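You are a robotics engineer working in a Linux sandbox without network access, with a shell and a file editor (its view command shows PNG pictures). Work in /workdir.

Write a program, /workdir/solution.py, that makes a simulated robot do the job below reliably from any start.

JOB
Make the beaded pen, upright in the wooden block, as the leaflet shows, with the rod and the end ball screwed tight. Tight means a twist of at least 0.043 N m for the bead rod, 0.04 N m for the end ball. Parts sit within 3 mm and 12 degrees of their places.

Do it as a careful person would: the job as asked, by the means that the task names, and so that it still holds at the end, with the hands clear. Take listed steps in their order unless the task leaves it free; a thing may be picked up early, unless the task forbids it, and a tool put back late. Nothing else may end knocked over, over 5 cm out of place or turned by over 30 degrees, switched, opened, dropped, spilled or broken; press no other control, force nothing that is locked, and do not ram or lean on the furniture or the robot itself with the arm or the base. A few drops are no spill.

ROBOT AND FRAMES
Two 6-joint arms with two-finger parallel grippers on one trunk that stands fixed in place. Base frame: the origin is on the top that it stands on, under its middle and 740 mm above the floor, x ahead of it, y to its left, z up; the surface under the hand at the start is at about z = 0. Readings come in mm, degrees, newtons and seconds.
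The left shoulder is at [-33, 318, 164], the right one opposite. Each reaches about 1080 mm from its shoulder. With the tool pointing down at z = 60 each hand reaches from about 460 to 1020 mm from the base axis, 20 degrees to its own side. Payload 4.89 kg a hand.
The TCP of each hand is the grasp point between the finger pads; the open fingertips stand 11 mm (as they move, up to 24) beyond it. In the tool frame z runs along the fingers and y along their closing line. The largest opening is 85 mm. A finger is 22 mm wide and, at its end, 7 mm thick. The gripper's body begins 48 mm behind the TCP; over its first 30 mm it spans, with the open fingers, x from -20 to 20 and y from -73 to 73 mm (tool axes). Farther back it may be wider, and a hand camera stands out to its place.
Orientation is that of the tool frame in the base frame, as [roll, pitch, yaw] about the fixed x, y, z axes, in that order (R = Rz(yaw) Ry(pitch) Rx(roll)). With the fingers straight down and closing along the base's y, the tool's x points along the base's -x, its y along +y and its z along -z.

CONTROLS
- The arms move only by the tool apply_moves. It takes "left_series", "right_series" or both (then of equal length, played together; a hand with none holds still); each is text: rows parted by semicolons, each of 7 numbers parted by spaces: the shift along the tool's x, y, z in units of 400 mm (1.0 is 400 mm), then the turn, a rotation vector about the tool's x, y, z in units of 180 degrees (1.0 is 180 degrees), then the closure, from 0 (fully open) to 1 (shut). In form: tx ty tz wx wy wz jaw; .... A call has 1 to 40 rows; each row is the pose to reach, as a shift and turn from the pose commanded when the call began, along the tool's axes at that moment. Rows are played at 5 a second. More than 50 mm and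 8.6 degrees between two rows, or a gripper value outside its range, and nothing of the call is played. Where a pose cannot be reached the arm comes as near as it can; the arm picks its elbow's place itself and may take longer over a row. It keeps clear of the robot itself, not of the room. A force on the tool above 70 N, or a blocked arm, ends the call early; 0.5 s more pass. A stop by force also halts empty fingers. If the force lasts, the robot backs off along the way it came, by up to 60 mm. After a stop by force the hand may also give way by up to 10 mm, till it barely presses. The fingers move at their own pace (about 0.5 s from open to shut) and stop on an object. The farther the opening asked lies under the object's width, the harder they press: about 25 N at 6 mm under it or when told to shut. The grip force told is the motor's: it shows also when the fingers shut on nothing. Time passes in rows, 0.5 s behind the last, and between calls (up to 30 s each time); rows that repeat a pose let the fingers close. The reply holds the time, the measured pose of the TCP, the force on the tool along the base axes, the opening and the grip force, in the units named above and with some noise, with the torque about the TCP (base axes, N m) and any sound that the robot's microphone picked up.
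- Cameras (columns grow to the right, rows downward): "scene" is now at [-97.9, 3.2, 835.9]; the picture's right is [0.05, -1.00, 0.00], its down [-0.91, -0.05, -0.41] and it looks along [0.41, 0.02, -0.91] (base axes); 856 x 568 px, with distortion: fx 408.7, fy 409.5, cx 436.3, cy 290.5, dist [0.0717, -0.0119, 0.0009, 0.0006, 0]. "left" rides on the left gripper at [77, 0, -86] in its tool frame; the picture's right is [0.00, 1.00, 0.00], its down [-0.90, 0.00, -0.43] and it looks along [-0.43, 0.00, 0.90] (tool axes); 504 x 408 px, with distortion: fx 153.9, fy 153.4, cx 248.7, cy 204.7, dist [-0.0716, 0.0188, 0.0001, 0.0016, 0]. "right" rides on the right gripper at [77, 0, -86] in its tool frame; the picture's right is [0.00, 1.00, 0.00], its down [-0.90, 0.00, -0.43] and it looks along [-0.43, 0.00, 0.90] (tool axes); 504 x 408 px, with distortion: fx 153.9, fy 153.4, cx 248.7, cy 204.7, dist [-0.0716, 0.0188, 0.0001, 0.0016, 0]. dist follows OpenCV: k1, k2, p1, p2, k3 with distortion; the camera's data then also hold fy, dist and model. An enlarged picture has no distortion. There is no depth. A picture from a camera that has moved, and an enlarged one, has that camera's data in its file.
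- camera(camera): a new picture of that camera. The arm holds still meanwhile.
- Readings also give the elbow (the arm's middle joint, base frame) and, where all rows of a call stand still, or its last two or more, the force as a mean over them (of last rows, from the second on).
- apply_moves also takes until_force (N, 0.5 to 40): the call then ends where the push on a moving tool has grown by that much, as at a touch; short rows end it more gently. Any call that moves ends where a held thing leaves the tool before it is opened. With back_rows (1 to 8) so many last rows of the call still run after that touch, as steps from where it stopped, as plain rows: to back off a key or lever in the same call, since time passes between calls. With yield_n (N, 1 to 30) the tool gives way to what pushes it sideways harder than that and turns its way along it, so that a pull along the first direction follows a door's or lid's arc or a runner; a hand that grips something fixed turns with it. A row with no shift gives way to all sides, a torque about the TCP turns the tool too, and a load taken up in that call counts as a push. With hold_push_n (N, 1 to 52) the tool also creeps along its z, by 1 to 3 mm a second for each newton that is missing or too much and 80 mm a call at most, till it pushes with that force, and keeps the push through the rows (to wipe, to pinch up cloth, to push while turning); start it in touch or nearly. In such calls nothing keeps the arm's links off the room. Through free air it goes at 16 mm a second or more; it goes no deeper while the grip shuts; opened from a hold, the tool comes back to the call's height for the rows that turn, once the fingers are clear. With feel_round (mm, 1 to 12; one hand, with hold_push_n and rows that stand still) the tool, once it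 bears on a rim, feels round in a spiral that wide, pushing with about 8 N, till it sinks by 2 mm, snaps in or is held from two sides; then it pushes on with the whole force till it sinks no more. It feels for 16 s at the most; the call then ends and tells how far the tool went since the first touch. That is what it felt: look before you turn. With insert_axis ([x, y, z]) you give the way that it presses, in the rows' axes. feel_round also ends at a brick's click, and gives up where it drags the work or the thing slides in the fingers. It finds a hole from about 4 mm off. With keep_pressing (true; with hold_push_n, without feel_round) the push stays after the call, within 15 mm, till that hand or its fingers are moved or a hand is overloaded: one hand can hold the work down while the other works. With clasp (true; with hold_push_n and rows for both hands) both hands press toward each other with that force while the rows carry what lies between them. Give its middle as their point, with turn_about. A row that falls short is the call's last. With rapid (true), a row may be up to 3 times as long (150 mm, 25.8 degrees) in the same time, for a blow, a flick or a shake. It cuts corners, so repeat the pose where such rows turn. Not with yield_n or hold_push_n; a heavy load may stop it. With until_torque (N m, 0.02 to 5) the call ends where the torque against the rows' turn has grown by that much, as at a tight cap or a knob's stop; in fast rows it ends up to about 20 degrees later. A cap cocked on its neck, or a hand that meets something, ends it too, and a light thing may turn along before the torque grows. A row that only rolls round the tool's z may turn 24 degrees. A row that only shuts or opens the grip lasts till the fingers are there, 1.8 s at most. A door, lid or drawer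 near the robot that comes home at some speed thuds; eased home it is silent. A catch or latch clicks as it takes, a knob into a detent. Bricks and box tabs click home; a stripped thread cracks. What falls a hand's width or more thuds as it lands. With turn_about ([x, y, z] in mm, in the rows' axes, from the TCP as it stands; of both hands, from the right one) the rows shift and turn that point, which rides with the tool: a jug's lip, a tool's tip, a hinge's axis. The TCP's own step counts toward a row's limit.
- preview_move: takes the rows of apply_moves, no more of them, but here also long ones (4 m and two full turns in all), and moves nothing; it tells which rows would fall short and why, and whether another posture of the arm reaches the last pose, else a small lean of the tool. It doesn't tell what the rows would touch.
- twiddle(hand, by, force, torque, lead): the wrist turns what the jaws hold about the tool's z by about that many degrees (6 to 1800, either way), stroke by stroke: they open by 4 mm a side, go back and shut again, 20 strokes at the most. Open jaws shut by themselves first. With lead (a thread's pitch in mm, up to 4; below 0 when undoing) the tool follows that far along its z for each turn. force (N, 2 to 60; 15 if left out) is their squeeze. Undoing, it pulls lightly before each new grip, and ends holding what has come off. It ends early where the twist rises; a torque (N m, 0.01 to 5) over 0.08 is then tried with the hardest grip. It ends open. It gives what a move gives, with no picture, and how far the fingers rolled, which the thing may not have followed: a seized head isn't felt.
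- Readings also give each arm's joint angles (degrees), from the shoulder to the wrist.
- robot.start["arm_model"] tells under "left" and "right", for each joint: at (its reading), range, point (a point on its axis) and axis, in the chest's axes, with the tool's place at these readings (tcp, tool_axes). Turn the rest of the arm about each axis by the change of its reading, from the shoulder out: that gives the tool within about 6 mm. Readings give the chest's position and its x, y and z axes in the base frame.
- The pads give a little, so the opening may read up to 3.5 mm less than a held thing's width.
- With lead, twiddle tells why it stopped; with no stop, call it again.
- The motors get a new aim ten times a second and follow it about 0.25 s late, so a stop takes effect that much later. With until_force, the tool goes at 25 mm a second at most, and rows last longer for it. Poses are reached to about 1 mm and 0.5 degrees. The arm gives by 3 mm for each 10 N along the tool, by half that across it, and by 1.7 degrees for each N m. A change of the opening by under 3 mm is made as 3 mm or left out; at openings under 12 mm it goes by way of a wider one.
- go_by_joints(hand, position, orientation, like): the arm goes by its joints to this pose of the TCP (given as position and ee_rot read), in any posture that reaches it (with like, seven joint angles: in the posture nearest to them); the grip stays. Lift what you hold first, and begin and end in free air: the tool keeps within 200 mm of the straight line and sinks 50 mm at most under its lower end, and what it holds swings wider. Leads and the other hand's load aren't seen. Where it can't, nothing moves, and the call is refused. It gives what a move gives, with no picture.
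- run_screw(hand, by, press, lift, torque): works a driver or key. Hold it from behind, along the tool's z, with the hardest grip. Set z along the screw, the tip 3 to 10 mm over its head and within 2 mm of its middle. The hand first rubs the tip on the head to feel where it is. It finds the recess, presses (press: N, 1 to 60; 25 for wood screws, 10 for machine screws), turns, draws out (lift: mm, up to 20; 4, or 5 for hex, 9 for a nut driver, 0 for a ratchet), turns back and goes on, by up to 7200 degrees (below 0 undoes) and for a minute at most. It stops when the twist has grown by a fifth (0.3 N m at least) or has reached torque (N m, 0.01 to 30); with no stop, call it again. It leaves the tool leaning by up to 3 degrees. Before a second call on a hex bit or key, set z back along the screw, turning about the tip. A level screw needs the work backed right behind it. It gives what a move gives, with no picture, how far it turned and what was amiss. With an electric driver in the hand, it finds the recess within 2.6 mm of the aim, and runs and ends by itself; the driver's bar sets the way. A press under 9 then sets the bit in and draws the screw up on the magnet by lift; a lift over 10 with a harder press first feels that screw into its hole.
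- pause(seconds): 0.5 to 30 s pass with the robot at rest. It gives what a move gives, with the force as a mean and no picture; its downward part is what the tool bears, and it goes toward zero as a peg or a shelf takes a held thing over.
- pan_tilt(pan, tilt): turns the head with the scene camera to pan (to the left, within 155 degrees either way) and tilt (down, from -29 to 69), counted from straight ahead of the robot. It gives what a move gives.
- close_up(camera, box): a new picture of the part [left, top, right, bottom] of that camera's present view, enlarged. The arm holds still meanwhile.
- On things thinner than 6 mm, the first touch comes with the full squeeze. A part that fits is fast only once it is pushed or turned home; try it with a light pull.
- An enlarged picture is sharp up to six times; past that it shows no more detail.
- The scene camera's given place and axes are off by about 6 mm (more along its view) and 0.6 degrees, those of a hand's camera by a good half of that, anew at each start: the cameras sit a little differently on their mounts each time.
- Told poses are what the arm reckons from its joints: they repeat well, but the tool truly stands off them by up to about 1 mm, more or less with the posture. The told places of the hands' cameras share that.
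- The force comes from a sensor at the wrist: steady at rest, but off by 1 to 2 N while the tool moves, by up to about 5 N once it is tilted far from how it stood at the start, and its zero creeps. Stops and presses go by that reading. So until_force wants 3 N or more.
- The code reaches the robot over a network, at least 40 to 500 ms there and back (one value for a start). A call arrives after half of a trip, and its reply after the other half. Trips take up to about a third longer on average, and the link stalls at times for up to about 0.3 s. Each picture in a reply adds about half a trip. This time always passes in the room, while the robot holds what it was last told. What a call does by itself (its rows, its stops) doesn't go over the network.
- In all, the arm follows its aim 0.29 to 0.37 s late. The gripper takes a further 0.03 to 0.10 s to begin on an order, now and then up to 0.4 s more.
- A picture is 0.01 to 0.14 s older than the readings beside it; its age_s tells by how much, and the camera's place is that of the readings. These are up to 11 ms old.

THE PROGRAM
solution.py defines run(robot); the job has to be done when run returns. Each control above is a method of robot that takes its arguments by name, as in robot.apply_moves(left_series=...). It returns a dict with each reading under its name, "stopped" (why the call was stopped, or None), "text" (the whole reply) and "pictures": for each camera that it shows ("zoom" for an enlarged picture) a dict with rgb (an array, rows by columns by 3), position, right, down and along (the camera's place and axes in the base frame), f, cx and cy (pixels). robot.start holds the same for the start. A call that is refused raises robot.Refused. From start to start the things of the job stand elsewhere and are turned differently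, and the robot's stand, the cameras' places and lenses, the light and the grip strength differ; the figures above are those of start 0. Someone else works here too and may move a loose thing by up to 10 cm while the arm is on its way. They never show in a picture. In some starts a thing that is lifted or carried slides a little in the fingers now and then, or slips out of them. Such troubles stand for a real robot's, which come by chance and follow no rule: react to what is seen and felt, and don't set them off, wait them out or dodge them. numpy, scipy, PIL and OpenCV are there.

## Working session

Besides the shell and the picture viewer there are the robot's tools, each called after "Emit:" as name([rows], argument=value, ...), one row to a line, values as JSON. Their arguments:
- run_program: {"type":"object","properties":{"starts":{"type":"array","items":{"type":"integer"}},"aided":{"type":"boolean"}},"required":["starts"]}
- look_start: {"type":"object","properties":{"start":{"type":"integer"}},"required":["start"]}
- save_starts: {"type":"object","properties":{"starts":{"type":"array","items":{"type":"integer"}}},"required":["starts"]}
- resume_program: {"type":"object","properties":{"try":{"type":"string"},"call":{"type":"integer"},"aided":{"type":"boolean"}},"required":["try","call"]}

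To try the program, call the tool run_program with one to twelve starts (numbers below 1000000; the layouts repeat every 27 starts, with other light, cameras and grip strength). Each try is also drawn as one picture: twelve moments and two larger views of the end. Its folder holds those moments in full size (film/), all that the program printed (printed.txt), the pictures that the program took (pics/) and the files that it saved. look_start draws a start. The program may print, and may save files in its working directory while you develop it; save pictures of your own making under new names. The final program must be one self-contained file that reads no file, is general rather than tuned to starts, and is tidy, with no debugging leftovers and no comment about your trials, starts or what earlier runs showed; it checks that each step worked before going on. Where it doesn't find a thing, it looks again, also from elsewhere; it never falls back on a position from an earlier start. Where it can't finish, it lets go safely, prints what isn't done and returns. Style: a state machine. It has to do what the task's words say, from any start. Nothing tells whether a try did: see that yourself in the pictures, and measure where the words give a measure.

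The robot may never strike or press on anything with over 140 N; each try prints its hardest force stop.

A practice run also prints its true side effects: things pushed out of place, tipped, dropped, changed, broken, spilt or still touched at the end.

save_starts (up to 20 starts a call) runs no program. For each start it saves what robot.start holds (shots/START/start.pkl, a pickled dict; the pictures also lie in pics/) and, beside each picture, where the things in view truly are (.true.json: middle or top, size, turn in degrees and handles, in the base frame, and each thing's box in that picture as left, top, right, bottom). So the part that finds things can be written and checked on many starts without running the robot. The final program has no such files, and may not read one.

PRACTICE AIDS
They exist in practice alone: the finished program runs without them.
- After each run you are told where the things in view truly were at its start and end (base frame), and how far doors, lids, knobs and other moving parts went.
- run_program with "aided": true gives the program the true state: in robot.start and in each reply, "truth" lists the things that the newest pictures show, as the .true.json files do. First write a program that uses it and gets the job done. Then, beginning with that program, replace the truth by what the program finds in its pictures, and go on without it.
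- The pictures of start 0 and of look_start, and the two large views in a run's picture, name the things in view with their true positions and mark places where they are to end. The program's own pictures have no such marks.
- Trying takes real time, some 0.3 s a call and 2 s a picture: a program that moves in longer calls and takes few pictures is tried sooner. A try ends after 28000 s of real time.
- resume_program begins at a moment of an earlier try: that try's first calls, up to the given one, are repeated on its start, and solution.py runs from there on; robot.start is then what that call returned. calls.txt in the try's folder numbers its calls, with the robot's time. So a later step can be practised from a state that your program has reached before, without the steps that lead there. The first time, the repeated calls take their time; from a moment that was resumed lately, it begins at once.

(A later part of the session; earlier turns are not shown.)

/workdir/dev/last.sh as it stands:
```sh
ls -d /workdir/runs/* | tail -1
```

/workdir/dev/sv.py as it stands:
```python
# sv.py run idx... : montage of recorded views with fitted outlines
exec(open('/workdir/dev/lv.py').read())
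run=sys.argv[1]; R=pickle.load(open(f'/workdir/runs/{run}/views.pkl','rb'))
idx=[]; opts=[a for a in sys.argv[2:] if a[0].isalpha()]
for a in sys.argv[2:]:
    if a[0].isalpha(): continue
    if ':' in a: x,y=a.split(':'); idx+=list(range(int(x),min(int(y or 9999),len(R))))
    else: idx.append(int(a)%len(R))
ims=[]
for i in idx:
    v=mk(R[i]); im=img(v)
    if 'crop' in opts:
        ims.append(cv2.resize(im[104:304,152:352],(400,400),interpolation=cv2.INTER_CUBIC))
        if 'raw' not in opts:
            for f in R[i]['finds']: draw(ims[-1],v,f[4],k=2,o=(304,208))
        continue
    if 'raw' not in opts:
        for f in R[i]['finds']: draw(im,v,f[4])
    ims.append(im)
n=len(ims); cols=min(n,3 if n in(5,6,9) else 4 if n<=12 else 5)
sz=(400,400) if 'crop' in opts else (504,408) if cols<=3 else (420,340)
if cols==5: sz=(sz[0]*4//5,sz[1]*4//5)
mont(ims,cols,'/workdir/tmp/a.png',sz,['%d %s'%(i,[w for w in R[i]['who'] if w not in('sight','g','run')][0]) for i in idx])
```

```bash
cd /workdir && cut -c1-200 $(sh dev/last.sh)/log.txt | grep -v "board\|layout\|tint"
```

```text
[0] == _resume 125.1
[72] == pick 125.1
[73] grip 240.9 0 30.0
[75] pick cartridge [209.15 123.26  96.  ] [0.58 0.97 0.  ] 0.782 #0
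[77] pick cartridge [209.13 123.48  96.  ] [-0.03  0.22  0.  ] 0.787 #1
[80] gripped 4.4 18.6 [-0.4  1.   0.6]
[82] == seat_cartridge 140.1
[83] grip 238.4 0 30.0
[87] sight barrel [127.83 -58.01  81.  ] [ 1.83 -1.01  0.  ] 0.743 #4
[91] seat False [-0.55  0.43  3.73] [0.1 0.6 0.6]
[94] sight cartridge [127.47 -57.57  90.  ] [-0.36  0.45  0.  ] 0.681 #7
[94] == locate 157.5
[97] == pick 162.0
[98] grip 250.1 0 30.0
[100] pick bead rod [148.41 216.38 114.  ] [0.81 1.47 0.  ] 0.561 #9
[102] pick bead rod [147.89 215.07 114.  ] [-0.53 -1.31  0.  ] 0.63 #10
[105] gripped 2.3 15.9 [-0.4  0.8  0.6]
[107] == set_rod 180.2
[108] grip 238.4 0 30.0
[112] sight barrel [128.3  -57.56  81.  ] [ 2.3  -0.56  0.  ] 0.667 #13
[113] sight rod's cap [133.59 -48.53 127.71] [ 1.1  -0.01  0.  ] 0.547 #14
[116]   STOP apply_moves stopped in row 15 (right hand): the force on the tool changed by as much as was asked; the [126.9, -58.6, 165.6] [-0.3, 0.5, 1.0]
[116] seat True [-0.09 -0.4   0.26] [-0.3  0.5  1. ]
[119] sight rod's tip [127.69 -57.93 174.25] [-0.62 -0.36  0.  ] 0.668 #15
[119] == screw_rod 197.6
[123] hold 240 [-40, -26, -11, 5, 23, 34, 30, -1000, -1000, -1000]
[128] sight barrel [128.93 -55.93  46.  ] [0.63 1.63 0.  ] 0.727 #16
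[131] holds 12.0 21.8 [ 0.7  1.  -0.3]
[135] sight rod's tip [122.98 -64.8  174.25] [-5.32 -7.24  0.  ] 0.757 #19
[137] sight rod's tip [128.11 -58.14 174.25] [-0.19 -0.57  0.  ] 0.684 #20
[137] tip [122.35 -58.42 161.95] 0.744
[139] stroke 2.3 [-0.3  1.3  0.3] 0.0102
[141]    end 2.3 [ 5.6 -1.8  0.1] -0.00123 [('short pe', [127.0, -58.0, 46.0], -110.0, 3), ('bead rod', [124.0, -55.0, 126.0], 33.0, 4)]
[145] stroke 2.3 [0.2 0.6 0.1] -0.0204
[147]    end 2.3 [ 6.4 -1.7  0.1] -0.0162 [('short pe', [127.0, -58.0, 46.0], -107.0, 3), ('bead rod', [123.0, -55.0, 125.0], 168.0, 4)]
[151] stroke 2.3 [0.  0.2 0.5] -0.0302
[153]    end 2.3 [ 5.7 -3.1  0.5] 0.00085 [('short pe', [126.0, -59.0, 46.0], -107.0, 3), ('bead rod', [122.0, -55.0, 125.0], -57.0, 4)]
[157] stroke 2.3 [0.  0.9 0.2] -0.0105
[159]    end 2.3 [ 4.8 -3.8  0.9] -0.0121 [('short pe', [126.0, -60.0, 46.0], -108.0, 3), ('bead rod', [123.0, -56.0, 124.0], 78.0, 4)]
[163] stroke 2.3 [-0.5 -1.6  1.3] -0.0392
[165]    end 2.3 [ 5.1 -2.6  1. ] 0.00075 [('short pe', [126.0, -60.0, 46.0], -109.0, 3), ('bead rod', [122.0, -57.0, 124.0], -89.0, 4)]
[169] stroke 2.3 [ 0.  -1.4  0.9] -0.00993
[171]    end 2.3 [ 2.8 -1.1  1.3] 0.0104 [('short pe', [126.0, -61.0, 46.0], -111.0, 2), ('bead rod', [123.0, -58.0, 124.0], -92.0, 3)]
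[175] sight rod's tip [122.86 -65.28 172.  ] [-5.45 -7.71  0.  ] 0.75 #21
[177] sight rod's tip [125.61 -60.13 172.  ] [-2.7  -2.57  0.  ] 0.752 #22
[177] tip [122.1  -60.74 163.93] 0.954
[177] == tighten_rod 357.4
[178] sight rod's cap [126.31 -60.87  96.  ] [-2.  -3.3  0. ] 0.593 #23
[178] tighten 270 [-17, -8, -6, -6, -6, -6, -6, -5, -6, -6, -6, -6, -6, -7, -16]
[182] cap 12.0 [-2.2  0.2 -0.3] -0.0284
[183]    turn 265.0 [-1.8  0.2 -0.8] 0.0243 [('short pe', [126.0, -61.0, 46.0], -112.0, 1), ('bead rod', [127.0, -60.0, 124.0], -98.0, 1)]
[184]    turn 260.0 [-2.1 -0.1 -0.8] 0.0527 [('short pe', [126.0, -61.0, 46.0], -112.0, 1), ('bead rod', [127.0, -60.0, 124.0], -103.0, 1)]
[185]    turn 255.0 [-4.5  1.1 -0.4] 0.0231 [('short pe', [126.0, -61.0, 46.0], -112.0, 1), ('bead rod', [127.0, -60.0, 124.0], -106.0, 1)]
[186]    turn 250.0 [-2.8 -0.1 -0.5] 0.0582 [('short pe', [126.0, -61.0, 46.0], -112.0, 1), ('bead rod', [127.0, -60.0, 124.0], -110.0, 1)]
[187]    turn 245.0 [-2.2  0.5 -0.5] 0.0808 [('short pe', [126.0, -61.0, 46.0], -113.0, 1), ('bead rod', [127.0, -60.0, 124.0], -114.0, 1)]
[188]    turn 240.0 [-3.4  0.9 -0.4] 0.0405 [('short pe', [126.0, -61.0, 46.0], -113.0, 1), ('bead rod', [127.0, -60.0, 124.0], -118.0, 1)]
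[189]    turn 235.0 [-3.9  1.4 -0.6] 0.115 [('short pe', [126.0, -61.0, 46.0], -115.0, 1), ('bead rod', [127.0, -60.0, 124.0], -121.0, 1)]
[190]    turn 230.0 [-3.9  1.4 -0.3] 0.147 [('short pe', [126.0, -61.0, 46.0], -118.0, 1), ('bead rod', [128.0, -60.0, 124.0], -124.0, 1)]
[191]    turn 225.0 [-4.6  2.  -0.6] 0.121 [('short pe', [126.0, -61.0, 46.0], -118.0, 1), ('bead rod', [128.0, -60.0, 124.0], -124.0, 1)]
[192]    turn 220.0 [-4.   2.9 -0.5] 0.0629 [('short pe', [126.0, -61.0, 46.0], -118.0, 1), ('bead rod', [128.0, -60.0, 124.0], -124.0, 1)]
[193]    turn 215.0 [-2.8  2.3 -0.3] 0.0625 [('short pe', [126.0, -61.0, 46.0], -118.0, 1), ('bead rod', [128.0, -60.0, 124.0], -124.0, 1)]
[194]    turn 210.0 [-4.   3.8 -0.4] 0.0292 [('short pe', [126.0, -61.0, 46.0], -118.0, 1), ('bead rod', [128.0, -60.0, 124.0], -124.0, 1)]
[195]    open -0.0082
[203] == locate 407.5
[207] stock (-52, -55) gold spacer 0.854 [ 153.96 -189.23   28.  ] #26
[208] stock (-52, 0) pink bead 0.85 [ 207.84 -199.67   31.  ] #27
[209] stock (-52, 55) yellow bead 0.883 [ 262.09 -210.29   32.  ] #28
[210] stock (0, -55) white bead 0.872 [ 143.91 -240.18   32.  ] #29
[211] stock (0, 0) teal bead 0.774 [ 198.08 -250.81   34.  ] #30
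[212] stock (0, 55) pink bead 0 [ 251.91 -261.51   31.  ] #31
[213] stock (52, -55) pink bead 0 [ 133.36 -292.07   31.  ] #32
[214] stock (52, 0) pink bead 0.835 [ 188.2  -302.13   31.  ] #33
[215] stock (52, 55) gold spacer 0.737 [ 242.14 -312.49   28.  ] #34
[215] == pick 415.5
[216] grip 115.6 0 30.0
[218] pick pink bead [ 208.35 -199.6    31.  ] [0.52 0.07 0.  ] 0.873 #35
[220] pick pink bead [ 208.53 -199.72   31.  ] [ 0.18 -0.12  0.  ] 0.806 #36
[223] gripped 12.0 22.0 [-0.9 -0.2  0.5]
[225] == thread_bead 435.2
[226] grip 113.5 0 30.0
[230] sight rod's tip [126.33 -59.59 172.  ] [3.33 0.41 0.  ] 0.827 #39
[230] held [ 0.24 -0.21 17.72] [ 0.6  -0.4  17.72] 0.482
[232] sight rod's tip [126.3  -59.34 172.  ] [-0.03  0.24  0.  ] 0.841 #40
[232] held [ 0.33 -0.17 17.72] [ 0.6  -0.4  17.72] 0.485
[234] thread False [-1.2  0.7  0.6]
[236] thread False [-1.   0.   0.6]
[239] sight pink bead [124.93 -60.27 101.  ] [-1.37 -0.93  0.  ] 0.657 #42
[239] [('wooden p', [126.0, -61.0, 23.0], -112.0, 0), ('pink bea', [125.0, -60.0, 100.0], -119.0, 0), ('pink bea', [189.0, -302.0, 31.0], -101.0, 0), ('bead rod', [126.0, -60.0, 124.0], -124.0, 0)]
[239] == locate 455.9
[239] == pick 455.9
[240] grip 131.3 0 29.4
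[243] pick gold spacer [ 154.42 -189.11   28.  ] [0.46 0.12 0.  ] 0.721 #43
[245] pick gold spacer [ 154.49 -189.27   28.  ] [ 0.07 -0.16  0.  ] 0.697 #44
[248] gripped 11.7 21.6 [-0.7  0.5  0.4]
[250] == thread_bead 473.6
[251] grip 113.5 0 30.0
[255] sight rod's tip [125.68 -59.81 172.  ] [2.68 0.19 0.  ] 0.852 #47
[255] held [-0.45  0.   18.75] [-0.12  0.05 18.75] 0.554
[257] sight rod's tip [126.06 -59.75 172.  ] [0.38 0.06 0.  ] 0.856 #48
[257] held [-0.4   0.06 18.75] [-0.12  0.05 18.75] 0.559
[259] thread False [-1.1  0.3 -0.3]
[261] thread False [-1.   0.3  0.2]
[264] sight gold spacer [125.19 -60.66 108.  ] [-0.87 -0.92  0.  ] 0.525 #50
[264] [('wooden p', [126.0, -61.0, 23.0], -112.0, 0), ('gold spa', [243.0, -312.0, 28.0], -101.0, 0), ('gold spa', [126.0, -61.0, 108.0], -114.0, 0), ('bead rod', [126.0, -60.0, 124.0], -124.0, 0)]
[264] == locate 494.0
[264] == pick 494.0
[265] grip 108.9 0 30.0
[268] pick white bead [ 144.52 -240.2    32.  ] [ 0.6  -0.03  0.  ] 0.905 #51
[270] pick white bead [ 144.62 -240.42   32.  ] [ 0.11 -0.21  0.  ] 0.872 #52
[273] gripped 14.0 21.9 [-1.   0.1  1.7]
[275] == thread_bead 512.0
[276] grip 113.5 0 30.0
[280] sight rod's tip [125.52 -60.09 172.  ] [ 2.52 -0.09  0.  ] 0.836 #55
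[280] held [ 0.37 -0.19 18.06] [ 0.19 -0.1  18.06] 0.579
[282] sight rod's tip [125.68 -60.   172.  ] [0.16 0.08 0.  ] 0.85 #56
[282] held [ 0.67 -0.23 18.06] [ 0.19 -0.1  18.06] 0.588
[284] thread False [-0.6  0.2  0.9]
[286] thread False [-1.   0.2  0. ]
[289] sight white bead [125.97 -60.04 116.  ] [ 0.28 -0.04  0.  ] 0.707 #58
[289] [('wooden p', [126.0, -61.0, 23.0], -112.0, 0), ('white be', [126.0, -60.0, 116.0], -100.0, 0), ('bead rod', [126.0, -60.0, 124.0], -124.0, 0)]
[289] == locate 532.9
[289] == pick 532.9
[290] grip 112.9 0 30.0
[293] pick teal bead [ 198.28 -250.76   34.  ] [0.2  0.05 0.  ] 0.779 #59
[295] pick teal bead [ 198.38 -250.81   34.  ] [ 0.1  -0.05  0.  ] 0.643 #60
[298] gripped 17.7 22.5 [-0.8  0.8  0.9]
[300] == thread_bead 550.8
[301] grip 113.5 0 30.0
[305] sight rod's tip [125.55 -60.18 172.  ] [ 2.55 -0.18  0.  ] 0.835 #63
[305] held [ 0.24 -0.14 17.29] [ 0.08  0.29 17.29] 0.613
[307] sight rod's tip [125.71 -59.72 172.  ] [0.16 0.46 0.  ] 0.827 #64
[307] held [-0.03 -0.18 17.29] [ 0.08  0.29 17.29] 0.597
[309] thread False [-0.5  0.2  0.5]
[311] thread False [-0.8  0.8  1.2]
[314] sight teal bead [126.12 -60.42 130.  ] [ 0.41 -0.7   0.  ] 0.645 #66
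[314] [('wooden p', [126.0, -61.0, 23.0], -112.0, 0), ('big teal', [126.0, -60.0, 130.0], -101.0, 0), ('bead rod', [126.0, -61.0, 124.0], -124.0, 0)]
[314] == locate 571.8
[314] == pick 571.8
[315] grip 149.4 0 29.1
[318] pick yellow bead [ 262.04 -210.42   32.  ] [-0.05 -0.13  0.  ] 0.874 #67
[320] pick yellow bead [ 262.55 -210.27   32.  ] [0.51 0.15 0.  ] 0.788 #68
[323] gripped 14.3 21.5 [-1.  -0.2  0.8]
[325] == thread_bead 589.8
[326] grip 113.5 0 30.0
[330] sight rod's tip [125.96 -60.13 172.  ] [ 2.96 -0.13  0.  ] 0.863 #71
[330] held [-0.15 -0.16 17.31] [-0.09 -0.21 17.32] 0.628
[332] sight rod's tip [125.73 -60.15 172.  ] [-0.22 -0.01  0.  ] 0.849 #72
[332] held [-0.32 -0.13 17.31] [-0.09 -0.21 17.32] 0.618
[334] thread False [-0.9  0.2  0.7]
[336] thread False [-0.8  0.   0.5]
[339] sight yellow bead [126.58 -60.26 144.  ] [ 0.85 -0.11  0.  ] 0.674 #74
[339] [('wooden p', [126.0, -61.0, 23.0], -112.0, 0), ('yellow b', [126.0, -60.0, 145.0], -138.0, 0), ('bead rod', [126.0, -61.0, 124.0], -124.0, 0)]
[339] == locate 609.7
[339] == pick 609.7
[340] grip 114.2 0 30.0
[343] pick gold spacer [ 242.05 -312.43   28.  ] [-0.09  0.07  0.  ] 0.803 #75
[345] pick gold spacer [ 242.64 -312.77   28.  ] [ 0.59 -0.34  0.  ] 0.695 #76
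[348] gripped 11.7 22.1 [-0.4  0.4  1.1]
[350] == thread_bead 628.0
[351] grip 113.5 0 30.0
[355] sight rod's tip [125.84 -60.09 172.  ] [ 2.84 -0.09  0.  ] 0.829 #79
[355] held [-0.13 -0.03 19.38] [-0.   -0.19 19.38] 0.611
[357] sight rod's tip [125.88 -60.3  172.  ] [ 0.05 -0.21  0.  ] 0.875 #80
[357] held [-0.03 -0.15 19.38] [-0.   -0.19 19.38] 0.612
[359] thread False [-0.7  0.   0.8]
[361] thread False [-0.2  0.3  0.3]
[364] sight gold spacer [126.73 -60.55 152.  ] [ 0.84 -0.25  0.  ] 0.603 #82
[364] [('wooden p', [126.0, -61.0, 23.0], -112.0, 0), ('gold spa', [126.0, -60.0, 153.0], -110.0, 0), ('gold spa', [126.0, -61.0, 108.0], -117.0, 0), ('bead rod', [126.0, -61.0, 124.0], -124.0, 0)]
[364] == locate 647.0
[364] == pick 647.0
[365] grip 110.6 0 30.0
[368] pick pink bead [ 188.37 -301.86   31.  ] [0.17 0.27 0.  ] 0.849 #83
[370] pick pink bead [ 188.57 -302.2    31.  ] [ 0.2  -0.35  0.  ] 0.719 #84
[373] gripped 12.0 21.6 [-0.4  0.3  0.4]
[375] == thread_bead 665.5
[376] grip 113.5 0 30.0
[380] sight rod's tip [125.73 -60.2  172.  ] [ 2.73 -0.2   0.  ] 0.85 #87
[380] held [ 0.44 -0.3  17.29] [ 0.22 -0.67 17.3 ] 0.54
[382] sight rod's tip [125.84 -60.23 172.  ] [ 0.1  -0.03  0.  ] 0.861 #88
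[382] held [ 0.47 -0.28 17.29] [ 0.22 -0.67 17.3 ] 0.564
[384] thread False [-0.8  0.5  0.4]
[386] thread False [-0.8  1.   0.5]
[389] sight pink bead [126.58 -60.95 159.  ] [ 0.75 -0.72  0.  ] 0.699 #90
[389] [('wooden p', [126.0, -61.0, 23.0], -112.0, 0), ('pink bea', [125.0, -61.0, 100.0], -119.0, 0), ('pink bea', [126.0, -60.0, 160.0], -101.0, 0), ('bead rod', [126.0, -61.0, 124.0], -124.0, 0)]
[389] == locate 684.3
[395] == pick 694.9
[396] grip 249.8 0 30.0
[398] pick end ball [126.53 149.7   31.8 ] [-0.03  1.55  0.  ] 0.769 #92
[400] pick end ball [126.97 149.75  31.8 ] [0.43 0.05 0.  ] 0.863 #93
[403] gripped 11.7 21.8 [0.2 0.9 0.6]
[405] == set_ball 715.1
[409] hold 240 [-38, -24, -10, 7, 26, 32, 28, -1000, -1000, -1000]
[414] sight barrel [126.89 -59.23  46.  ] [0.89 0.77 0.  ] 0.739 #96
[417] holds 12.0 21.9 [ 1.1  0.9 -1. ]
```

```bash
cd /workdir && python3 dev/sv.py 023_start16 4 5 7 13 14 15 16 17 18 19 20 21 22 23 24
```

```text
(no output)
```

View /workdir/tmp/a.png

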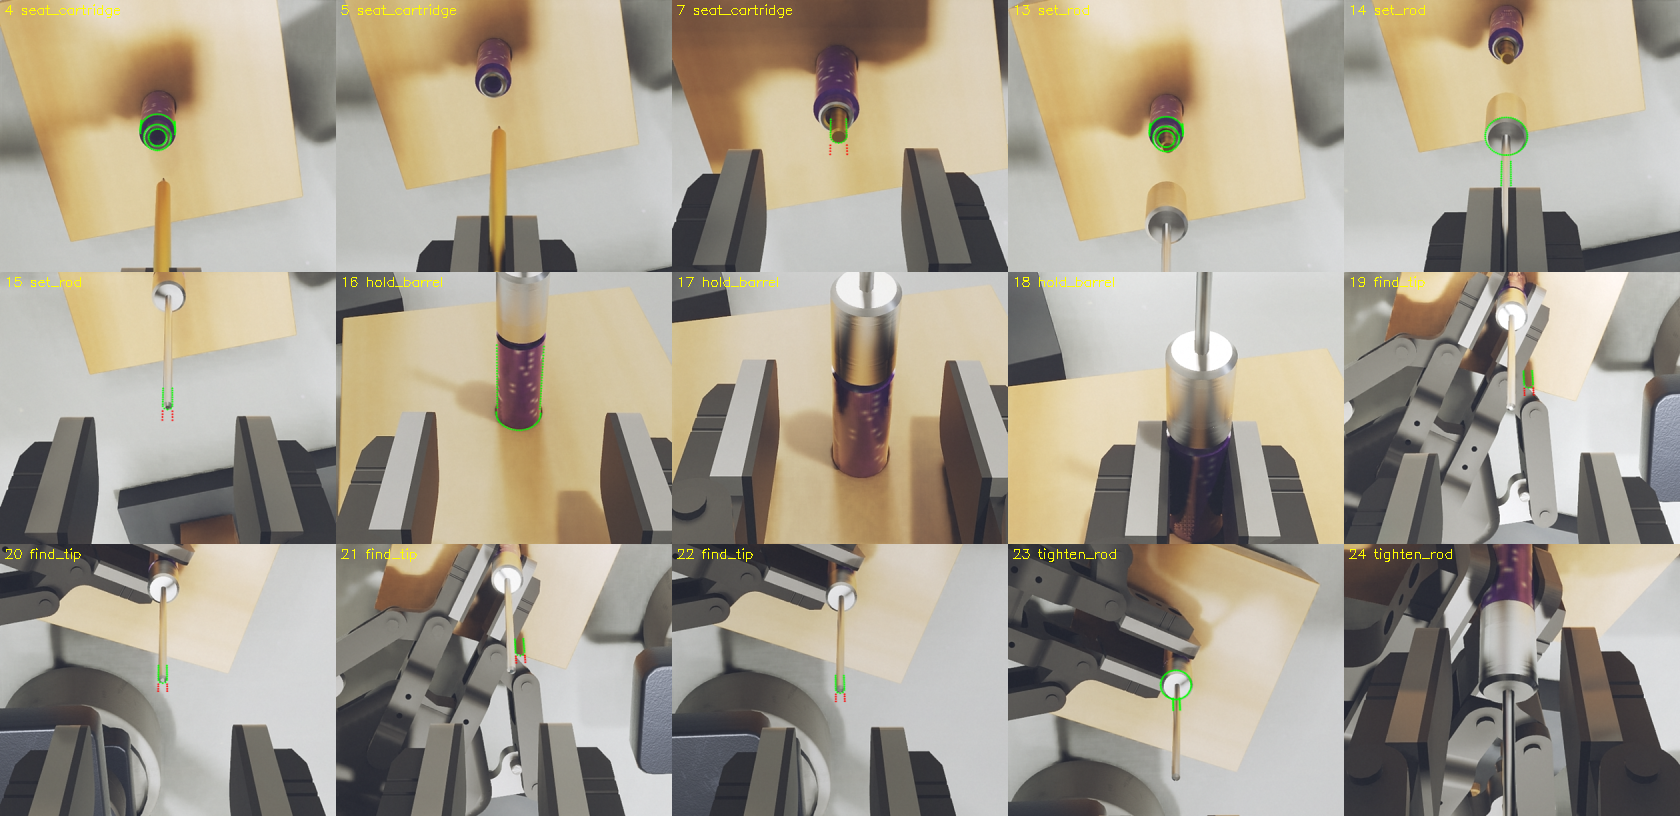

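```bash
cd /workdir && ls && wc -l src/*.py && cat src/a_head.py src/b_arm.py
```

```text
dev
pics
runs
shots
solution.py
src
start0
tmp
   44 src/a_head.py
  201 src/b_arm.py
  149 src/c_view.py
  134 src/d_things.py
  413 src/e_job.py
  941 total
"""Assemble the beaded pen in its wooden block.

Lengths are in mm, angles in degrees, and places in the base frame unless said otherwise.
"""
import colorsys
from collections import Counter, namedtuple

import cv2
import numpy as np
from scipy.optimize import least_squares, minimize
from scipy.spatial.transform import Rotation

UP = np.array([0.0, 0.0, 1.0])


class Trouble(Exception):
    """A step did not work out; the message says what was seen or felt."""


def heading(azimuth):
    a = np.radians(azimuth)
    return np.array([np.cos(a), np.sin(a), 0.0])


def at_height(point, z):
    return np.array([point[0], point[1], z], float)


def unit(v):
    return v / np.linalg.norm(v)


def apart(a, b):
    """Distance between two points as seen from above."""
    return float(np.hypot(a[0] - b[0], a[1] - b[1]))


def attitude(yaw, lean=0.0):
    """Tool axes with the camera toward azimuth `yaw` and the fingers tipped that way by `lean`."""
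    c, s = np.cos(np.radians(lean)), np.sin(np.radians(lean))
    x, z = c * heading(yaw) + s * UP, s * heading(yaw) - c * UP
    return np.column_stack([x, np.cross(z, x), z])


# --------------------------------------------------------------------------- the arms

SIDE = {"left": 1, "right": -1}
UPPER_ARM, FOREARM, WRIST_OFFSET, WRIST_LINK, TOOL_LENGTH = 425.0, 392.0, 134.0, 100.0, 242.0
FULL_OPENING = 85.0
FINGERTIP = 24.0
CAMERA_IN_TOOL = np.array([77.0, 0.0, -86.0])
CAMERA_AXES_IN_TOOL = np.array([[0, 1, 0], [-0.9028, 0, -0.43], [-0.43, 0, 0.9028]]).T


def capsule(a, b, radius):
    """A rounded bar as a chain of balls: rows of x, y, z, radius."""
    a, b = np.asarray(a, float), np.asarray(b, float)
    count = int(np.linalg.norm(b - a) / max(0.6 * radius, 8.0)) + 2
    return np.column_stack([np.linspace(a, b, count), np.full(count, radius)])


def gap(first, second):
    """The least free space between two sets of balls."""
    reach = np.linalg.norm(first[:, None, :3] - second[None, :, :3], axis=2)
    return float((reach - first[:, None, 3] - second[None, :, 3]).min())


MAST = np.vstack([capsule([-10, 0, 0], [-65, 0, 800], 28), capsule([0, 0, 60], [60, 0, 60], 30)])


class Posture:
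    """How an arm stands, elbow up, with its tool at a pose; `fits` tells if its joints allow it."""

    def __init__(self, base, place, axes, opening):
        side = np.sign(base[1])
        x, y, z = axes.T
        centre = place - TOOL_LENGTH * z
        reach = max(apart(centre, base), WRIST_OFFSET)
        swing = np.arctan2(centre[1] - base[1], centre[0] - base[0]) + side * np.arcsin(WRIST_OFFSET / reach)
        ahead = heading(np.degrees(swing))
        inward = side * np.cross(ahead, UP)
        link = unit(side * np.cross(inward, z) + 1e-9)
        wrist = centre - WRIST_LINK * link - WRIST_OFFSET * inward
        out, rise = (wrist - base) @ ahead, wrist[2] - base[2]
        cos_elbow = (out ** 2 + rise ** 2 - UPPER_ARM ** 2 - FOREARM ** 2) / (2 * UPPER_ARM * FOREARM)
        bend = np.arccos(np.clip(cos_elbow, -1, 1))
        lift = np.arctan2(out, rise) - np.arctan2(FOREARM * np.sin(bend), UPPER_ARM + FOREARM * np.cos(bend))
        elbow = base + UPPER_ARM * (np.sin(lift) * ahead + np.cos(lift) * UP)
        pitch = np.degrees(lift + bend + np.arctan2(link[2], link @ ahead))
        roll = np.degrees(np.arctan2(np.cross(link, x) @ z, -link @ x))
        self.neutral_yaw = np.degrees(swing) + 180
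        self.fits = (reach > WRIST_OFFSET + 10 and 12 < np.degrees(bend) < 160 and abs(np.degrees(lift)) < 90
                     and pitch > -60 and abs(z @ inward) < 0.975 and abs(roll) < 165)
        self.root = np.vstack([capsule(base - 160 * UP, base - 90 * UP, 72),
                               capsule(base - 40 * UP, base + 20 * UP, 60),
                               capsule(base, base + 155 * inward, 60),
                               capsule(base + 138 * inward, elbow + 138 * inward, 50)])
        self.limb = np.vstack([capsule(elbow + 150 * inward, elbow + 10 * inward, 58), capsule(elbow, wrist, 42)])
        self.wrist = np.vstack([capsule(wrist - 10 * inward, wrist + WRIST_OFFSET * inward, 42),
                                capsule(centre - 120 * link, centre + 10 * link, 42),
                                capsule(centre - 20 * z, place - 105 * z, 42)])
        half = opening / 2
        self.tool = np.vstack([capsule(place - 70 * z - 38 * y, place - 70 * z + 38 * y, 26),
                               capsule(place - 92 * z + 80 * x, place - 100 * z + 40 * x, 27)]
                              + [capsule(place + 12 * z + s * (half + 4) * y, place - 45 * z + s * (half + 26) * y, 12)
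                                 for s in (-1, 1)])
        self.whole = np.vstack([self.root, self.limb, self.wrist, self.tool])

    def room(self, obstacles):
        """The least free space to the arm's own root and to the obstacles; negative if out of reach."""
        if not self.fits:
            return -1000.0
        outer = np.vstack([self.wrist, self.tool])
        return min(gap(outer, self.root), gap(np.vstack([self.limb, outer]), obstacles))


class Hand:
    """One arm: keeps track of its commanded pose, and turns absolute poses into rows."""

    def __init__(self, robot, name, readings):
        self.robot, self.name, self.readings = robot, name, readings
        self.base = np.array(robot.start["arm_model"][name]["point"][0]) + readings["chest position"]
        self.aim, self.aim_axes = self.place, self.axes
        self.jaw = float(np.clip(1 - self.opening / FULL_OPENING, 0, 1))
        self.camera_shift, self.camera_turn = np.zeros(3), np.eye(3)
        self.white, self.parked = np.ones(3), False
        self.yaw = self.lean = 0.0
        self.take_bearings(self.posture().neutral_yaw)

    def reading(self, what):
        return np.array(self.readings[f"{self.name}_{what}"], float)

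    @property
    def place(self):
        return self.reading("position")

    @property
    def axes(self):
        return Rotation.from_euler("xyz", self.reading("ee_rot"), degrees=True).as_matrix()

    @property
    def opening(self):
        return float(self.reading("opening"))

    def posture(self, place=None, yaw=None, lean=0.0, opening=30.0):
        if place is None:
            return Posture(self.base, self.place, self.axes, self.opening)
        return Posture(self.base, np.asarray(place, float), attitude(180 if yaw is None else yaw, lean), opening)

    def take_bearings(self, near_yaw):
        """Set yaw and lean from the readings, with the yaw counted on from `near_yaw`."""
        _, y, z = self.axes.T
        yaw = np.degrees(np.arctan2(y[0], -y[1]))
        self.yaw = near_yaw + (yaw - near_yaw + 180) % 360 - 180
        self.lean = np.degrees(np.arctan2(z @ heading(yaw), -z[2]))

    def series(self, poses):
        rows = []
        for place, yaw, lean in poses:
            shift = self.aim_axes.T @ (place - self.aim) / 400
            turn = Rotation.from_matrix(self.aim_axes.T @ attitude(yaw, lean)).as_rotvec() / np.pi
            rows.append(" ".join(f"{v:.6f}" for v in (*shift, *turn, self.jaw)))
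        return {f"{self.name}_series": ";".join(rows)}

    def can_reach(self, poses):
        return "every row is in reach" in self.robot.preview_move(**self.series(poses))["text"]

    def play(self, poses, **options):
        """Run one call through the (place, yaw, lean) poses. True if it got to the last one."""
        reply = self.robot.apply_moves(**self.series(poses), **options)
        self.readings.update(reply)
        place, yaw, lean = poses[-1]
        miss = Rotation.from_matrix(self.axes @ attitude(yaw, lean).T).as_rotvec()
        if reply["stopped"] or np.linalg.norm(self.place - place) > 4 or np.linalg.norm(miss) > 0.035:
            self.aim, self.aim_axes = self.place, self.axes
            self.take_bearings((self.yaw + yaw) / 2)
            return False
        # The readings scatter about the commanded pose, so its estimate follows them only slowly.
        trust = 0.25 if np.linalg.norm(self.reading("contact_force")) < 3 else 0.0
        self.aim = place + trust * (self.place - place)
        self.aim_axes = Rotation.from_rotvec(trust * miss).as_matrix() @ attitude(yaw, lean)
        self.yaw, self.lean = yaw, lean
        return True

    def slide(self, place=None, yaw=None, lean=None, opening=None, step=40.0, turn_step=8.0, about=None,
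              rest=1, **options):
        """Go straight to a pose, or swing round the upright line through `about`. True if it got there."""
        start = np.array([*self.aim, self.yaw, self.lean])
        goal = np.array([*(self.aim if place is None else place),
                         self.yaw if yaw is None else yaw, self.lean if lean is None else lean])
        if opening is not None:
            self.jaw = float(np.clip(1 - opening / FULL_OPENING, 0, 1))
        change = goal - start
        count = int(max(1, np.ceil(np.linalg.norm(change[:3]) / step), np.ceil(np.hypot(*change[3:]) / turn_step)))
        poses = []
        for row in np.linspace(start, goal, count + 1)[1:]:
            if about is not None:
                row[:3] = about + Rotation.from_rotvec(UP * np.radians(row[3] - start[3])).apply(row[:3] - about)
            poses.append((row[:3], row[3], row[4]))
        per_call = int(min(36, 160 * count / max(np.hypot(*change[3:]), 1e-6)))
        for first in range(0, count, per_call):
            batch = poses[first:first + per_call]
            if not self.play(batch + batch[-1:] * rest, **options):
                return False
        return True

    def go(self, place=None, yaw=None, lean=None, opening=None, **pace):
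        """A move through free air, which has to arrive."""
        if not self.slide(place, yaw, lean, opening, **pace):
            raise Trouble(f"the {self.name} hand did not arrive ({self.readings['stopped'] or 'it fell short'})")

    def feel(self, place, force=4.0, step=2.0):
        """Creep toward a place. True if something stopped the hand on the way."""
        return not self.slide(place, step=step, until_force=force)

    def press(self, force, search):
        """Push along the tool till it sinks no more, feeling round for the way in where it bears on a rim."""
        self.play([(self.aim, self.yaw, self.lean)] * 10, hold_push_n=force, feel_round=search)
        self.aim, self.aim_axes = self.place, self.axes

    def set_fingers(self, opening):
        self.slide(opening=opening, rest=2)
        return self.opening

    def twist(self, axis):
        """The torque on the tool about an upright line; positive where it resists a clockwise turn."""
        return float(self.reading("torque")[2] + np.cross(self.place - axis, self.reading("contact_force"))[2] / 1000)

    def rest(self, seconds=0.5):
        self.readings.update(self.robot.pause(seconds=seconds))

    def look(self):
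        return View(self.robot.camera(camera=self.name)["pictures"][self.name], self)

    def zoom(self, point, times=6.0):
        """An enlarged picture about a point."""
        lens = self.robot.start["pictures"][self.name]
        height, width = lens["rgb"].shape[:2]
        seen = CAMERA_AXES_IN_TOOL.T @ (self.axes.T @ (point - self.place) - CAMERA_IN_TOOL)
        half = np.array([width, height]) / (2 * times)
        middle = np.clip(to_pixels(seen, lens), half, [width, height] - half)
        box = [int(round(v)) for v in (*(middle - half), *(middle + half))]
        return View(self.robot.close_up(camera=self.name, box=box)["pictures"]["zoom"], self)
```

```bash
cd /workdir && cat src/c_view.py src/d_things.py
```

```text
# --------------------------------------------------------------------------- pictures


def to_pixels(seen, lens):
    """Pixels of points that are given in the camera's own axes."""
    x, y = np.moveaxis(seen[..., :2] / np.maximum(seen[..., 2:], 1.0), -1, 0)
    if "dist" in lens:
        k1, k2, p1, p2, k3 = lens["dist"]
        r2 = x * x + y * y
        radial = 1 + r2 * (k1 + r2 * (k2 + r2 * k3))
        x, y = (x * radial + 2 * p1 * x * y + p2 * (r2 + 2 * x * x),
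                y * radial + 2 * p2 * x * y + p1 * (r2 + 2 * y * y))
    return np.stack([lens["cx"] + lens["f"] * x, lens["cy"] + lens.get("fy", lens["f"]) * y], axis=-1)


def sample(image, pixels):
    """Bilinear values of an image at an N x 2 array of pixels, zero outside."""
    height, width = image.shape[:2]
    inside = (pixels >= 0).all(1) & (pixels[:, 0] < width - 1) & (pixels[:, 1] < height - 1)
    pixels = np.where(inside[:, None], pixels, 0)
    (u, v), (a, b) = pixels.astype(int).T, (pixels % 1).T[:, :, None]
    mixed = ((image[v, u] * (1 - a) + image[v, u + 1] * a) * (1 - b)
             + (image[v + 1, u] * (1 - a) + image[v + 1, u + 1] * a) * b)
    return mixed * inside[:, None]


class View:
    """A hand camera's picture with its corrected pose, and the tool's pose at that moment."""

    def __init__(self, picture, hand):
        self.lens = picture
        self.rgb = picture["rgb"].astype(np.float32)
        self.told_eye = np.array(picture["position"], float)
        self.told_axes = np.column_stack([picture[k] for k in ("right", "down", "along")])
        self.tool_axes = self.told_axes @ CAMERA_AXES_IN_TOOL.T
        self.tool_place = self.told_eye - self.tool_axes @ CAMERA_IN_TOOL
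        self.correct(hand.camera_shift, hand.camera_turn)
        smooth = cv2.GaussianBlur(np.sqrt(self.rgb), (0, 0), 1.1)
        self.slopes = np.dstack([cv2.Sobel(smooth, cv2.CV_32F, *d, ksize=3) / 8 for d in ((1, 0), (0, 1))])

    def correct(self, shift, turn):
        """Apply the error of the camera's mounting, given in the tool's axes."""
        self.eye = self.told_eye + self.tool_axes @ shift
        self.axes = self.tool_axes @ turn @ self.tool_axes.T @ self.told_axes

    def pixels(self, points):
        return to_pixels((np.asarray(points, float) - self.eye) @ self.axes, self.lens)

    def ray(self, pixel):
        """The line of sight through a pixel of an enlarged picture."""
        lens = self.lens
        return unit(self.axes @ [(pixel[0] - lens["cx"]) / lens["f"], (pixel[1] - lens["cy"]) / lens["f"], 1])

    def on_level(self, point, z):
        """Where the line of sight through a point meets the height z."""
        return self.eye + (point - self.eye) * (z - self.eye[2]) / (point[2] - self.eye[2])

    def in_tool(self, point):
        return self.tool_axes.T @ (point - self.tool_place)

    def from_tool(self, point):
        return self.tool_place + self.tool_axes @ point

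    def trace(self, outline):
        """Pixels, unit normals and weights along an outline: a list of (weight, curve in space)."""
        points, normals, weights = [], [], []
        for weight, curve in outline:
            line = self.pixels(curve)
            along = np.gradient(line, axis=0)
            points.append(line)
            normals.append(along[:, ::-1] * [1, -1] / (np.linalg.norm(along, axis=1, keepdims=True) + 1e-9))
            weights.append(np.full(len(line), weight / len(line)))
        weights = np.concatenate(weights)
        return np.vstack(points), np.vstack(normals), weights / weights[weights > 0].sum()

    @staticmethod
    def edginess(slopes, nx, ny):
        """0 to 1: how clearly an edge with that normal shows."""
        gx, gy = slopes[..., :3], slopes[..., 3:]
        across = np.linalg.norm(gx * nx + gy * ny, axis=-1)
        along = np.linalg.norm(gx * ny - gy * nx, axis=-1)
        strength = np.maximum(across - along, 0)
        return strength / (strength + 0.25)

    def match(self, outline):
        """Up to 1: how well the picture's edges follow an outline. Curves of negative weight must not show."""
        points, normals, weights = self.trace(outline)
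        return float(weights @ self.edginess(sample(self.slopes, points), normals[:, :1], normals[:, 1:]))

    def find(self, shape, guess, radius):
        """Fit the outline shape(point, eye) within `radius` of a guess, at its height. Gives point and match."""
        guess = np.asarray(guess, float)
        points, normals, weights = self.trace(shape(guess, self.eye))
        span = int(radius * self.lens["f"] / np.linalg.norm(guess - self.eye)) + 1
        side = 2 * span + 1
        padded = np.pad(self.slopes, ((side, side), (side, side), (0, 0)))
        votes = np.zeros((side, side))
        for (u, v), normal, weight in zip(np.round(points).astype(int) + span + 1, normals, weights):
            window = padded[max(v, 0):v + side, max(u, 0):u + side]
            if window.shape[:2] == votes.shape:
                votes += weight * self.edginess(window, *normal)
        row, column = np.unravel_index(votes.argmax(), votes.shape)
        rough = self.on_level(self.eye + self.ray(self.pixels(guess) + [column - span, row - span]), guess[2])
        best = minimize(lambda d: -self.match(shape(rough + [*d, 0], self.eye)), [0, 0], method="Nelder-Mead",
                        options={"initial_simplex": [[0, 0], [0.2, 0], [0, 0.2]], "xatol": 0.01, "fatol": 1e-3})
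        return rough + [*best.x, 0], -best.fun

    def colour(self, point, radius):
        """The middling colour of a round thing."""
        spots = np.vstack([globe(point, share * radius, self.eye) for share in (0.45, 0.6, 0.75)])
        return np.median(sample(self.rgb, self.pixels(spots)), axis=0)

    def plan(self, corner, shape, z, pitch):
        """The picture as a map of the level z: rows run along x and columns along y from `corner`."""
        i, j = np.indices(shape)
        grid = self.pixels(np.dstack([corner[0] + pitch * i, corner[1] + pitch * j, np.full(shape, z)]))
        return cv2.remap(self.rgb, grid.astype(np.float32), None, cv2.INTER_LINEAR, borderValue=(0, 0, 0))


def crossing(sightings):
    """The point nearest to the lines of sight of (view, point) pairs, and their worst miss."""
    across = [np.eye(3) - np.outer(d, d) for d in (unit(point - view.eye) for view, point in sightings)]
    eyes = [view.eye for view, _ in sightings]
    point = np.linalg.solve(sum(across), sum(a @ eye for a, eye in zip(across, eyes)))
    return point, max(np.linalg.norm(a @ (point - eye)) for a, eye in zip(across, eyes))


def ring(centre, radius, eye, start=-180, end=180):
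    """An arc of a level circle; angle 0 is the side nearest to the eye."""
    near = np.arctan2(eye[1] - centre[1], eye[0] - centre[0])
    a = near + np.radians(np.linspace(start, end, max(5, int(radius * (end - start) / 35))))
    return centre + radius * np.column_stack([np.cos(a), np.sin(a), 0 * a])


def flanks(weight, point, radius, first, last, eye):
    """The outline of an upright cylinder that reaches from `first` to `last` above a point."""
    across = radius * unit(np.cross(UP, eye - point))
    axis = np.linspace(point + first * UP, point + last * UP, max(4, int(abs(last - first))))
    return [(weight / 2, axis + side * across) for side in (-1, 1)]


def globe(centre, radius, eye):
    """The outline of a ball."""
    sight = unit(centre - eye)
    across = unit(np.cross(UP, sight))
    a = np.linspace(0, 2 * np.pi, 64)[:, None]
    return centre + radius * (np.cos(a) * across + np.sin(a) * np.cross(sight, across))




# --------------------------------------------------------------------------- the things

BLOCK_SIZE, BLOCK_TOP, HOLE_RADIUS = (100, 100), 46.0, 6.45
BOARD_SIZE, BOARD_TOP = (160, 180), 18.0
RACK_OFFSET, RACK_TOP = 41.0, 48.0
MAP_CORNER, MAP_SHAPE, MAP_PITCH = np.array([-30.0, -570.0]), (200, 370), 3.0


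def on_board(board, seat, z):
    """A place given along the sides of a board, which is a centre and a turn."""
    centre, turn = board
    return at_height(centre, z) + seat[0] * heading(turn) + seat[1] * heading(turn + 90)


def warmth(rgb):
    return np.log(rgb[..., 0] + 8) - np.log(rgb[..., 2] + 8)


def darkness(rgb):
    return -np.log(rgb.max(axis=-1) + 8)


def boxes(view, quality, size, top, count):
    """The best (score, centre, turn) of boxes on the table whose colour has more of a quality than the table."""
    slopes = []
    for z in (top, 0.0):
        field = cv2.GaussianBlur(quality(view.plan(MAP_CORNER, MAP_SHAPE, z, MAP_PITCH)), (0, 0), 0.7)
        slope = np.dstack(np.gradient(field))
        slopes.append(slope / (np.linalg.norm(slope, axis=2, keepdims=True) + 0.06))
    span = int(np.hypot(*size) / 2 / MAP_PITCH) + 2
    offsets = MAP_PITCH * np.dstack(np.mgrid[-span:span + 1, -span:span + 1])
    turns = np.arange(0, 90 if size[0] == size[1] else 180, 2.5)
    scores = []
    for turn in turns:
        sides = []
        for side in range(4):
            outward, along = heading(turn + 90 * side)[:2], heading(turn + 90 * side + 90)[:2]
            line = (np.maximum(MAP_PITCH - np.abs(offsets @ outward - size[side % 2] / 2), 0)
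                    * (np.abs(offsets @ along) < size[1 - side % 2] / 2 - 4))
            sides.append(np.maximum(*(cv2.filter2D(np.float32(slope @ -outward), -1, np.float32(line / line.sum()),
                                                   borderType=cv2.BORDER_CONSTANT) for slope in slopes)))
        scores.append((np.mean(sides, axis=0) + np.min(sides, axis=0)) / 2)
    best, found = np.max(scores, axis=0), []
    for _ in range(count):
        i, j = np.unravel_index(best.argmax(), best.shape)
        turn = turns[np.argmax([score[i, j] for score in scores])]
        found.append((float(best[i, j]), at_height(MAP_CORNER + MAP_PITCH * np.array([i, j]), 0), float(turn)))
        cv2.circle(best, (int(j), int(i)), int(0.8 * min(size) / MAP_PITCH), 0, -1)
    return found


def survey(view):
    """The centre and turn of those of "block", "parts" and "beads" that a picture from high up shows."""
    layout = {"block": (centre, turn) for score, centre, turn in boxes(view, warmth, BLOCK_SIZE, BLOCK_TOP, 1)
              if score > 0.35}
    for score, centre, turn in boxes(view, darkness, BOARD_SIZE, BOARD_TOP, 3)[::-1]:
        one, other = (np.median(warmth(sample(view.rgb, view.pixels(
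            [on_board((centre, turn), (x, y), RACK_TOP) for x in range(-48, 49, 4)]))))
            for y in (RACK_OFFSET, -RACK_OFFSET))
        log('board', score, centre[:2], turn, one - other)
        if score > 0.32:
            layout["parts" if abs(one - other) > 0.25 else "beads"] = (centre, turn + 180 * (other > one))
    return layout


def hole(point, eye):
    return [(1, ring(point, HOLE_RADIUS, eye))]


def barrel_top(point, eye):
    return [(2, ring(point, 4.55, eye)), (1, ring(point, 2.95, eye)), (1, ring(point - 6.8 * UP, 6, eye, -100, 100)),
            *flanks(1, point, 6, -18, -7, eye)]


def barrel_foot(point, eye):
    return [(1, ring(point, 6.3, eye, -90, 90)), *flanks(3, point, 6, 2, 26, eye)]


def stick_top(radius):
    """The upper end of a thin upright stick."""
    def shape(point, eye):
        return [(1, ring(point - 0.4 * UP, radius, eye, 100, 260)), *flanks(2, point, radius, -9, -1, eye),
                *flanks(-1, point, radius, 2 * radius, 2 * radius + 4, eye)]
    return shape


def rod_cap(point, eye):
    return [(2, ring(point - 0.8 * UP, 6, eye)), *flanks(1, point, 1.2, 14, 26, eye)]


def round_bead(radius):
    def shape(point, eye):
        return [(4, globe(point, radius, eye)), (1, ring(point + (radius - 1.9) * UP, 1.56, eye, -90, 90))]
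    return shape


def spacer(point, eye):
    return [(2, ring(point + 1.2 * UP, 6, eye)), (1, ring(point + 2 * UP, 4.9, eye)), (1, ring(point + 2 * UP, 2.37, eye))]


def ball(point, eye):
    return [(1, globe(point, 5.7, eye))]


# `mark` is the height of the shape's point while the part is on its board, and `reach` how far beyond the
# TCP that point is held. `tint` tests hue, saturation and brightness.
Part = namedtuple("Part", "name width height mark reach shape tint seat", defaults=(None, None))
BARREL = Part("barrel", 12, 71, 89, -1, barrel_top, seat=(-35, RACK_OFFSET))
CARTRIDGE = Part("cartridge", 4, 78, 96, 13, stick_top(2.0), seat=(35, RACK_OFFSET))
ROD = Part("bead rod", 2.4, 96, 114, -9, stick_top(1.2), seat=(-35, -45))
BALL = Part("end ball", 12, 11, 31.8, 18, ball, seat=(35, -45))
PINK = Part("pink bead", 12, 10, 31, 18, round_bead(6.1), lambda h, s, v: 270 < h < 350 and s > 0.1 and v > 0.6)
GOLD = Part("gold spacer", 12, 4, 28, 19, spacer, lambda h, s, v: 10 < h < 80 or s < 0.25 and v > 0.7)
WHITE = Part("white bead", 14, 12, 32, 18, round_bead(7.1), lambda h, s, v: s < 0.25 and v > 0.7)
TEAL = Part("teal bead", 18, 16, 34, 18, round_bead(8.9), lambda h, s, v: 150 < h < 215 and s > 0.2)
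YELLOW = Part("yellow bead", 14, 12, 32, 18, round_bead(7.1), lambda h, s, v: 25 < h < 80 and s >= 0.25)
BEADS = [PINK, GOLD, WHITE, TEAL, YELLOW, GOLD, PINK]
LEAFLET = [BARREL, CARTRIDGE, ROD, *BEADS, BALL]
BEAD_SEATS = [(x, y) for x in (-52, 0, 52) for y in (-55, 0, 55)]

# Heights in the finished pen.
BARREL_TOP, CARTRIDGE_TOP, CAP_TOP, ROD_TOP, THREAD_PITCH = 81.0, 90.0, 96.0, 172.0, 0.75


def recognise(view, white, part, guess, radius):
    """Where a part is near a guess, and how well it matches there; 0 if its colour is wrong."""
    point, match = view.find(part.shape, guess, radius)
    if part.tint:
        hue, saturation, value = colorsys.rgb_to_hsv(*(view.colour(point, part.width / 2) / white))
        log('   tint', part.name, match, 360 * hue, saturation, value)
        match *= part.tint(360 * hue, saturation, value)
    return point, match
```

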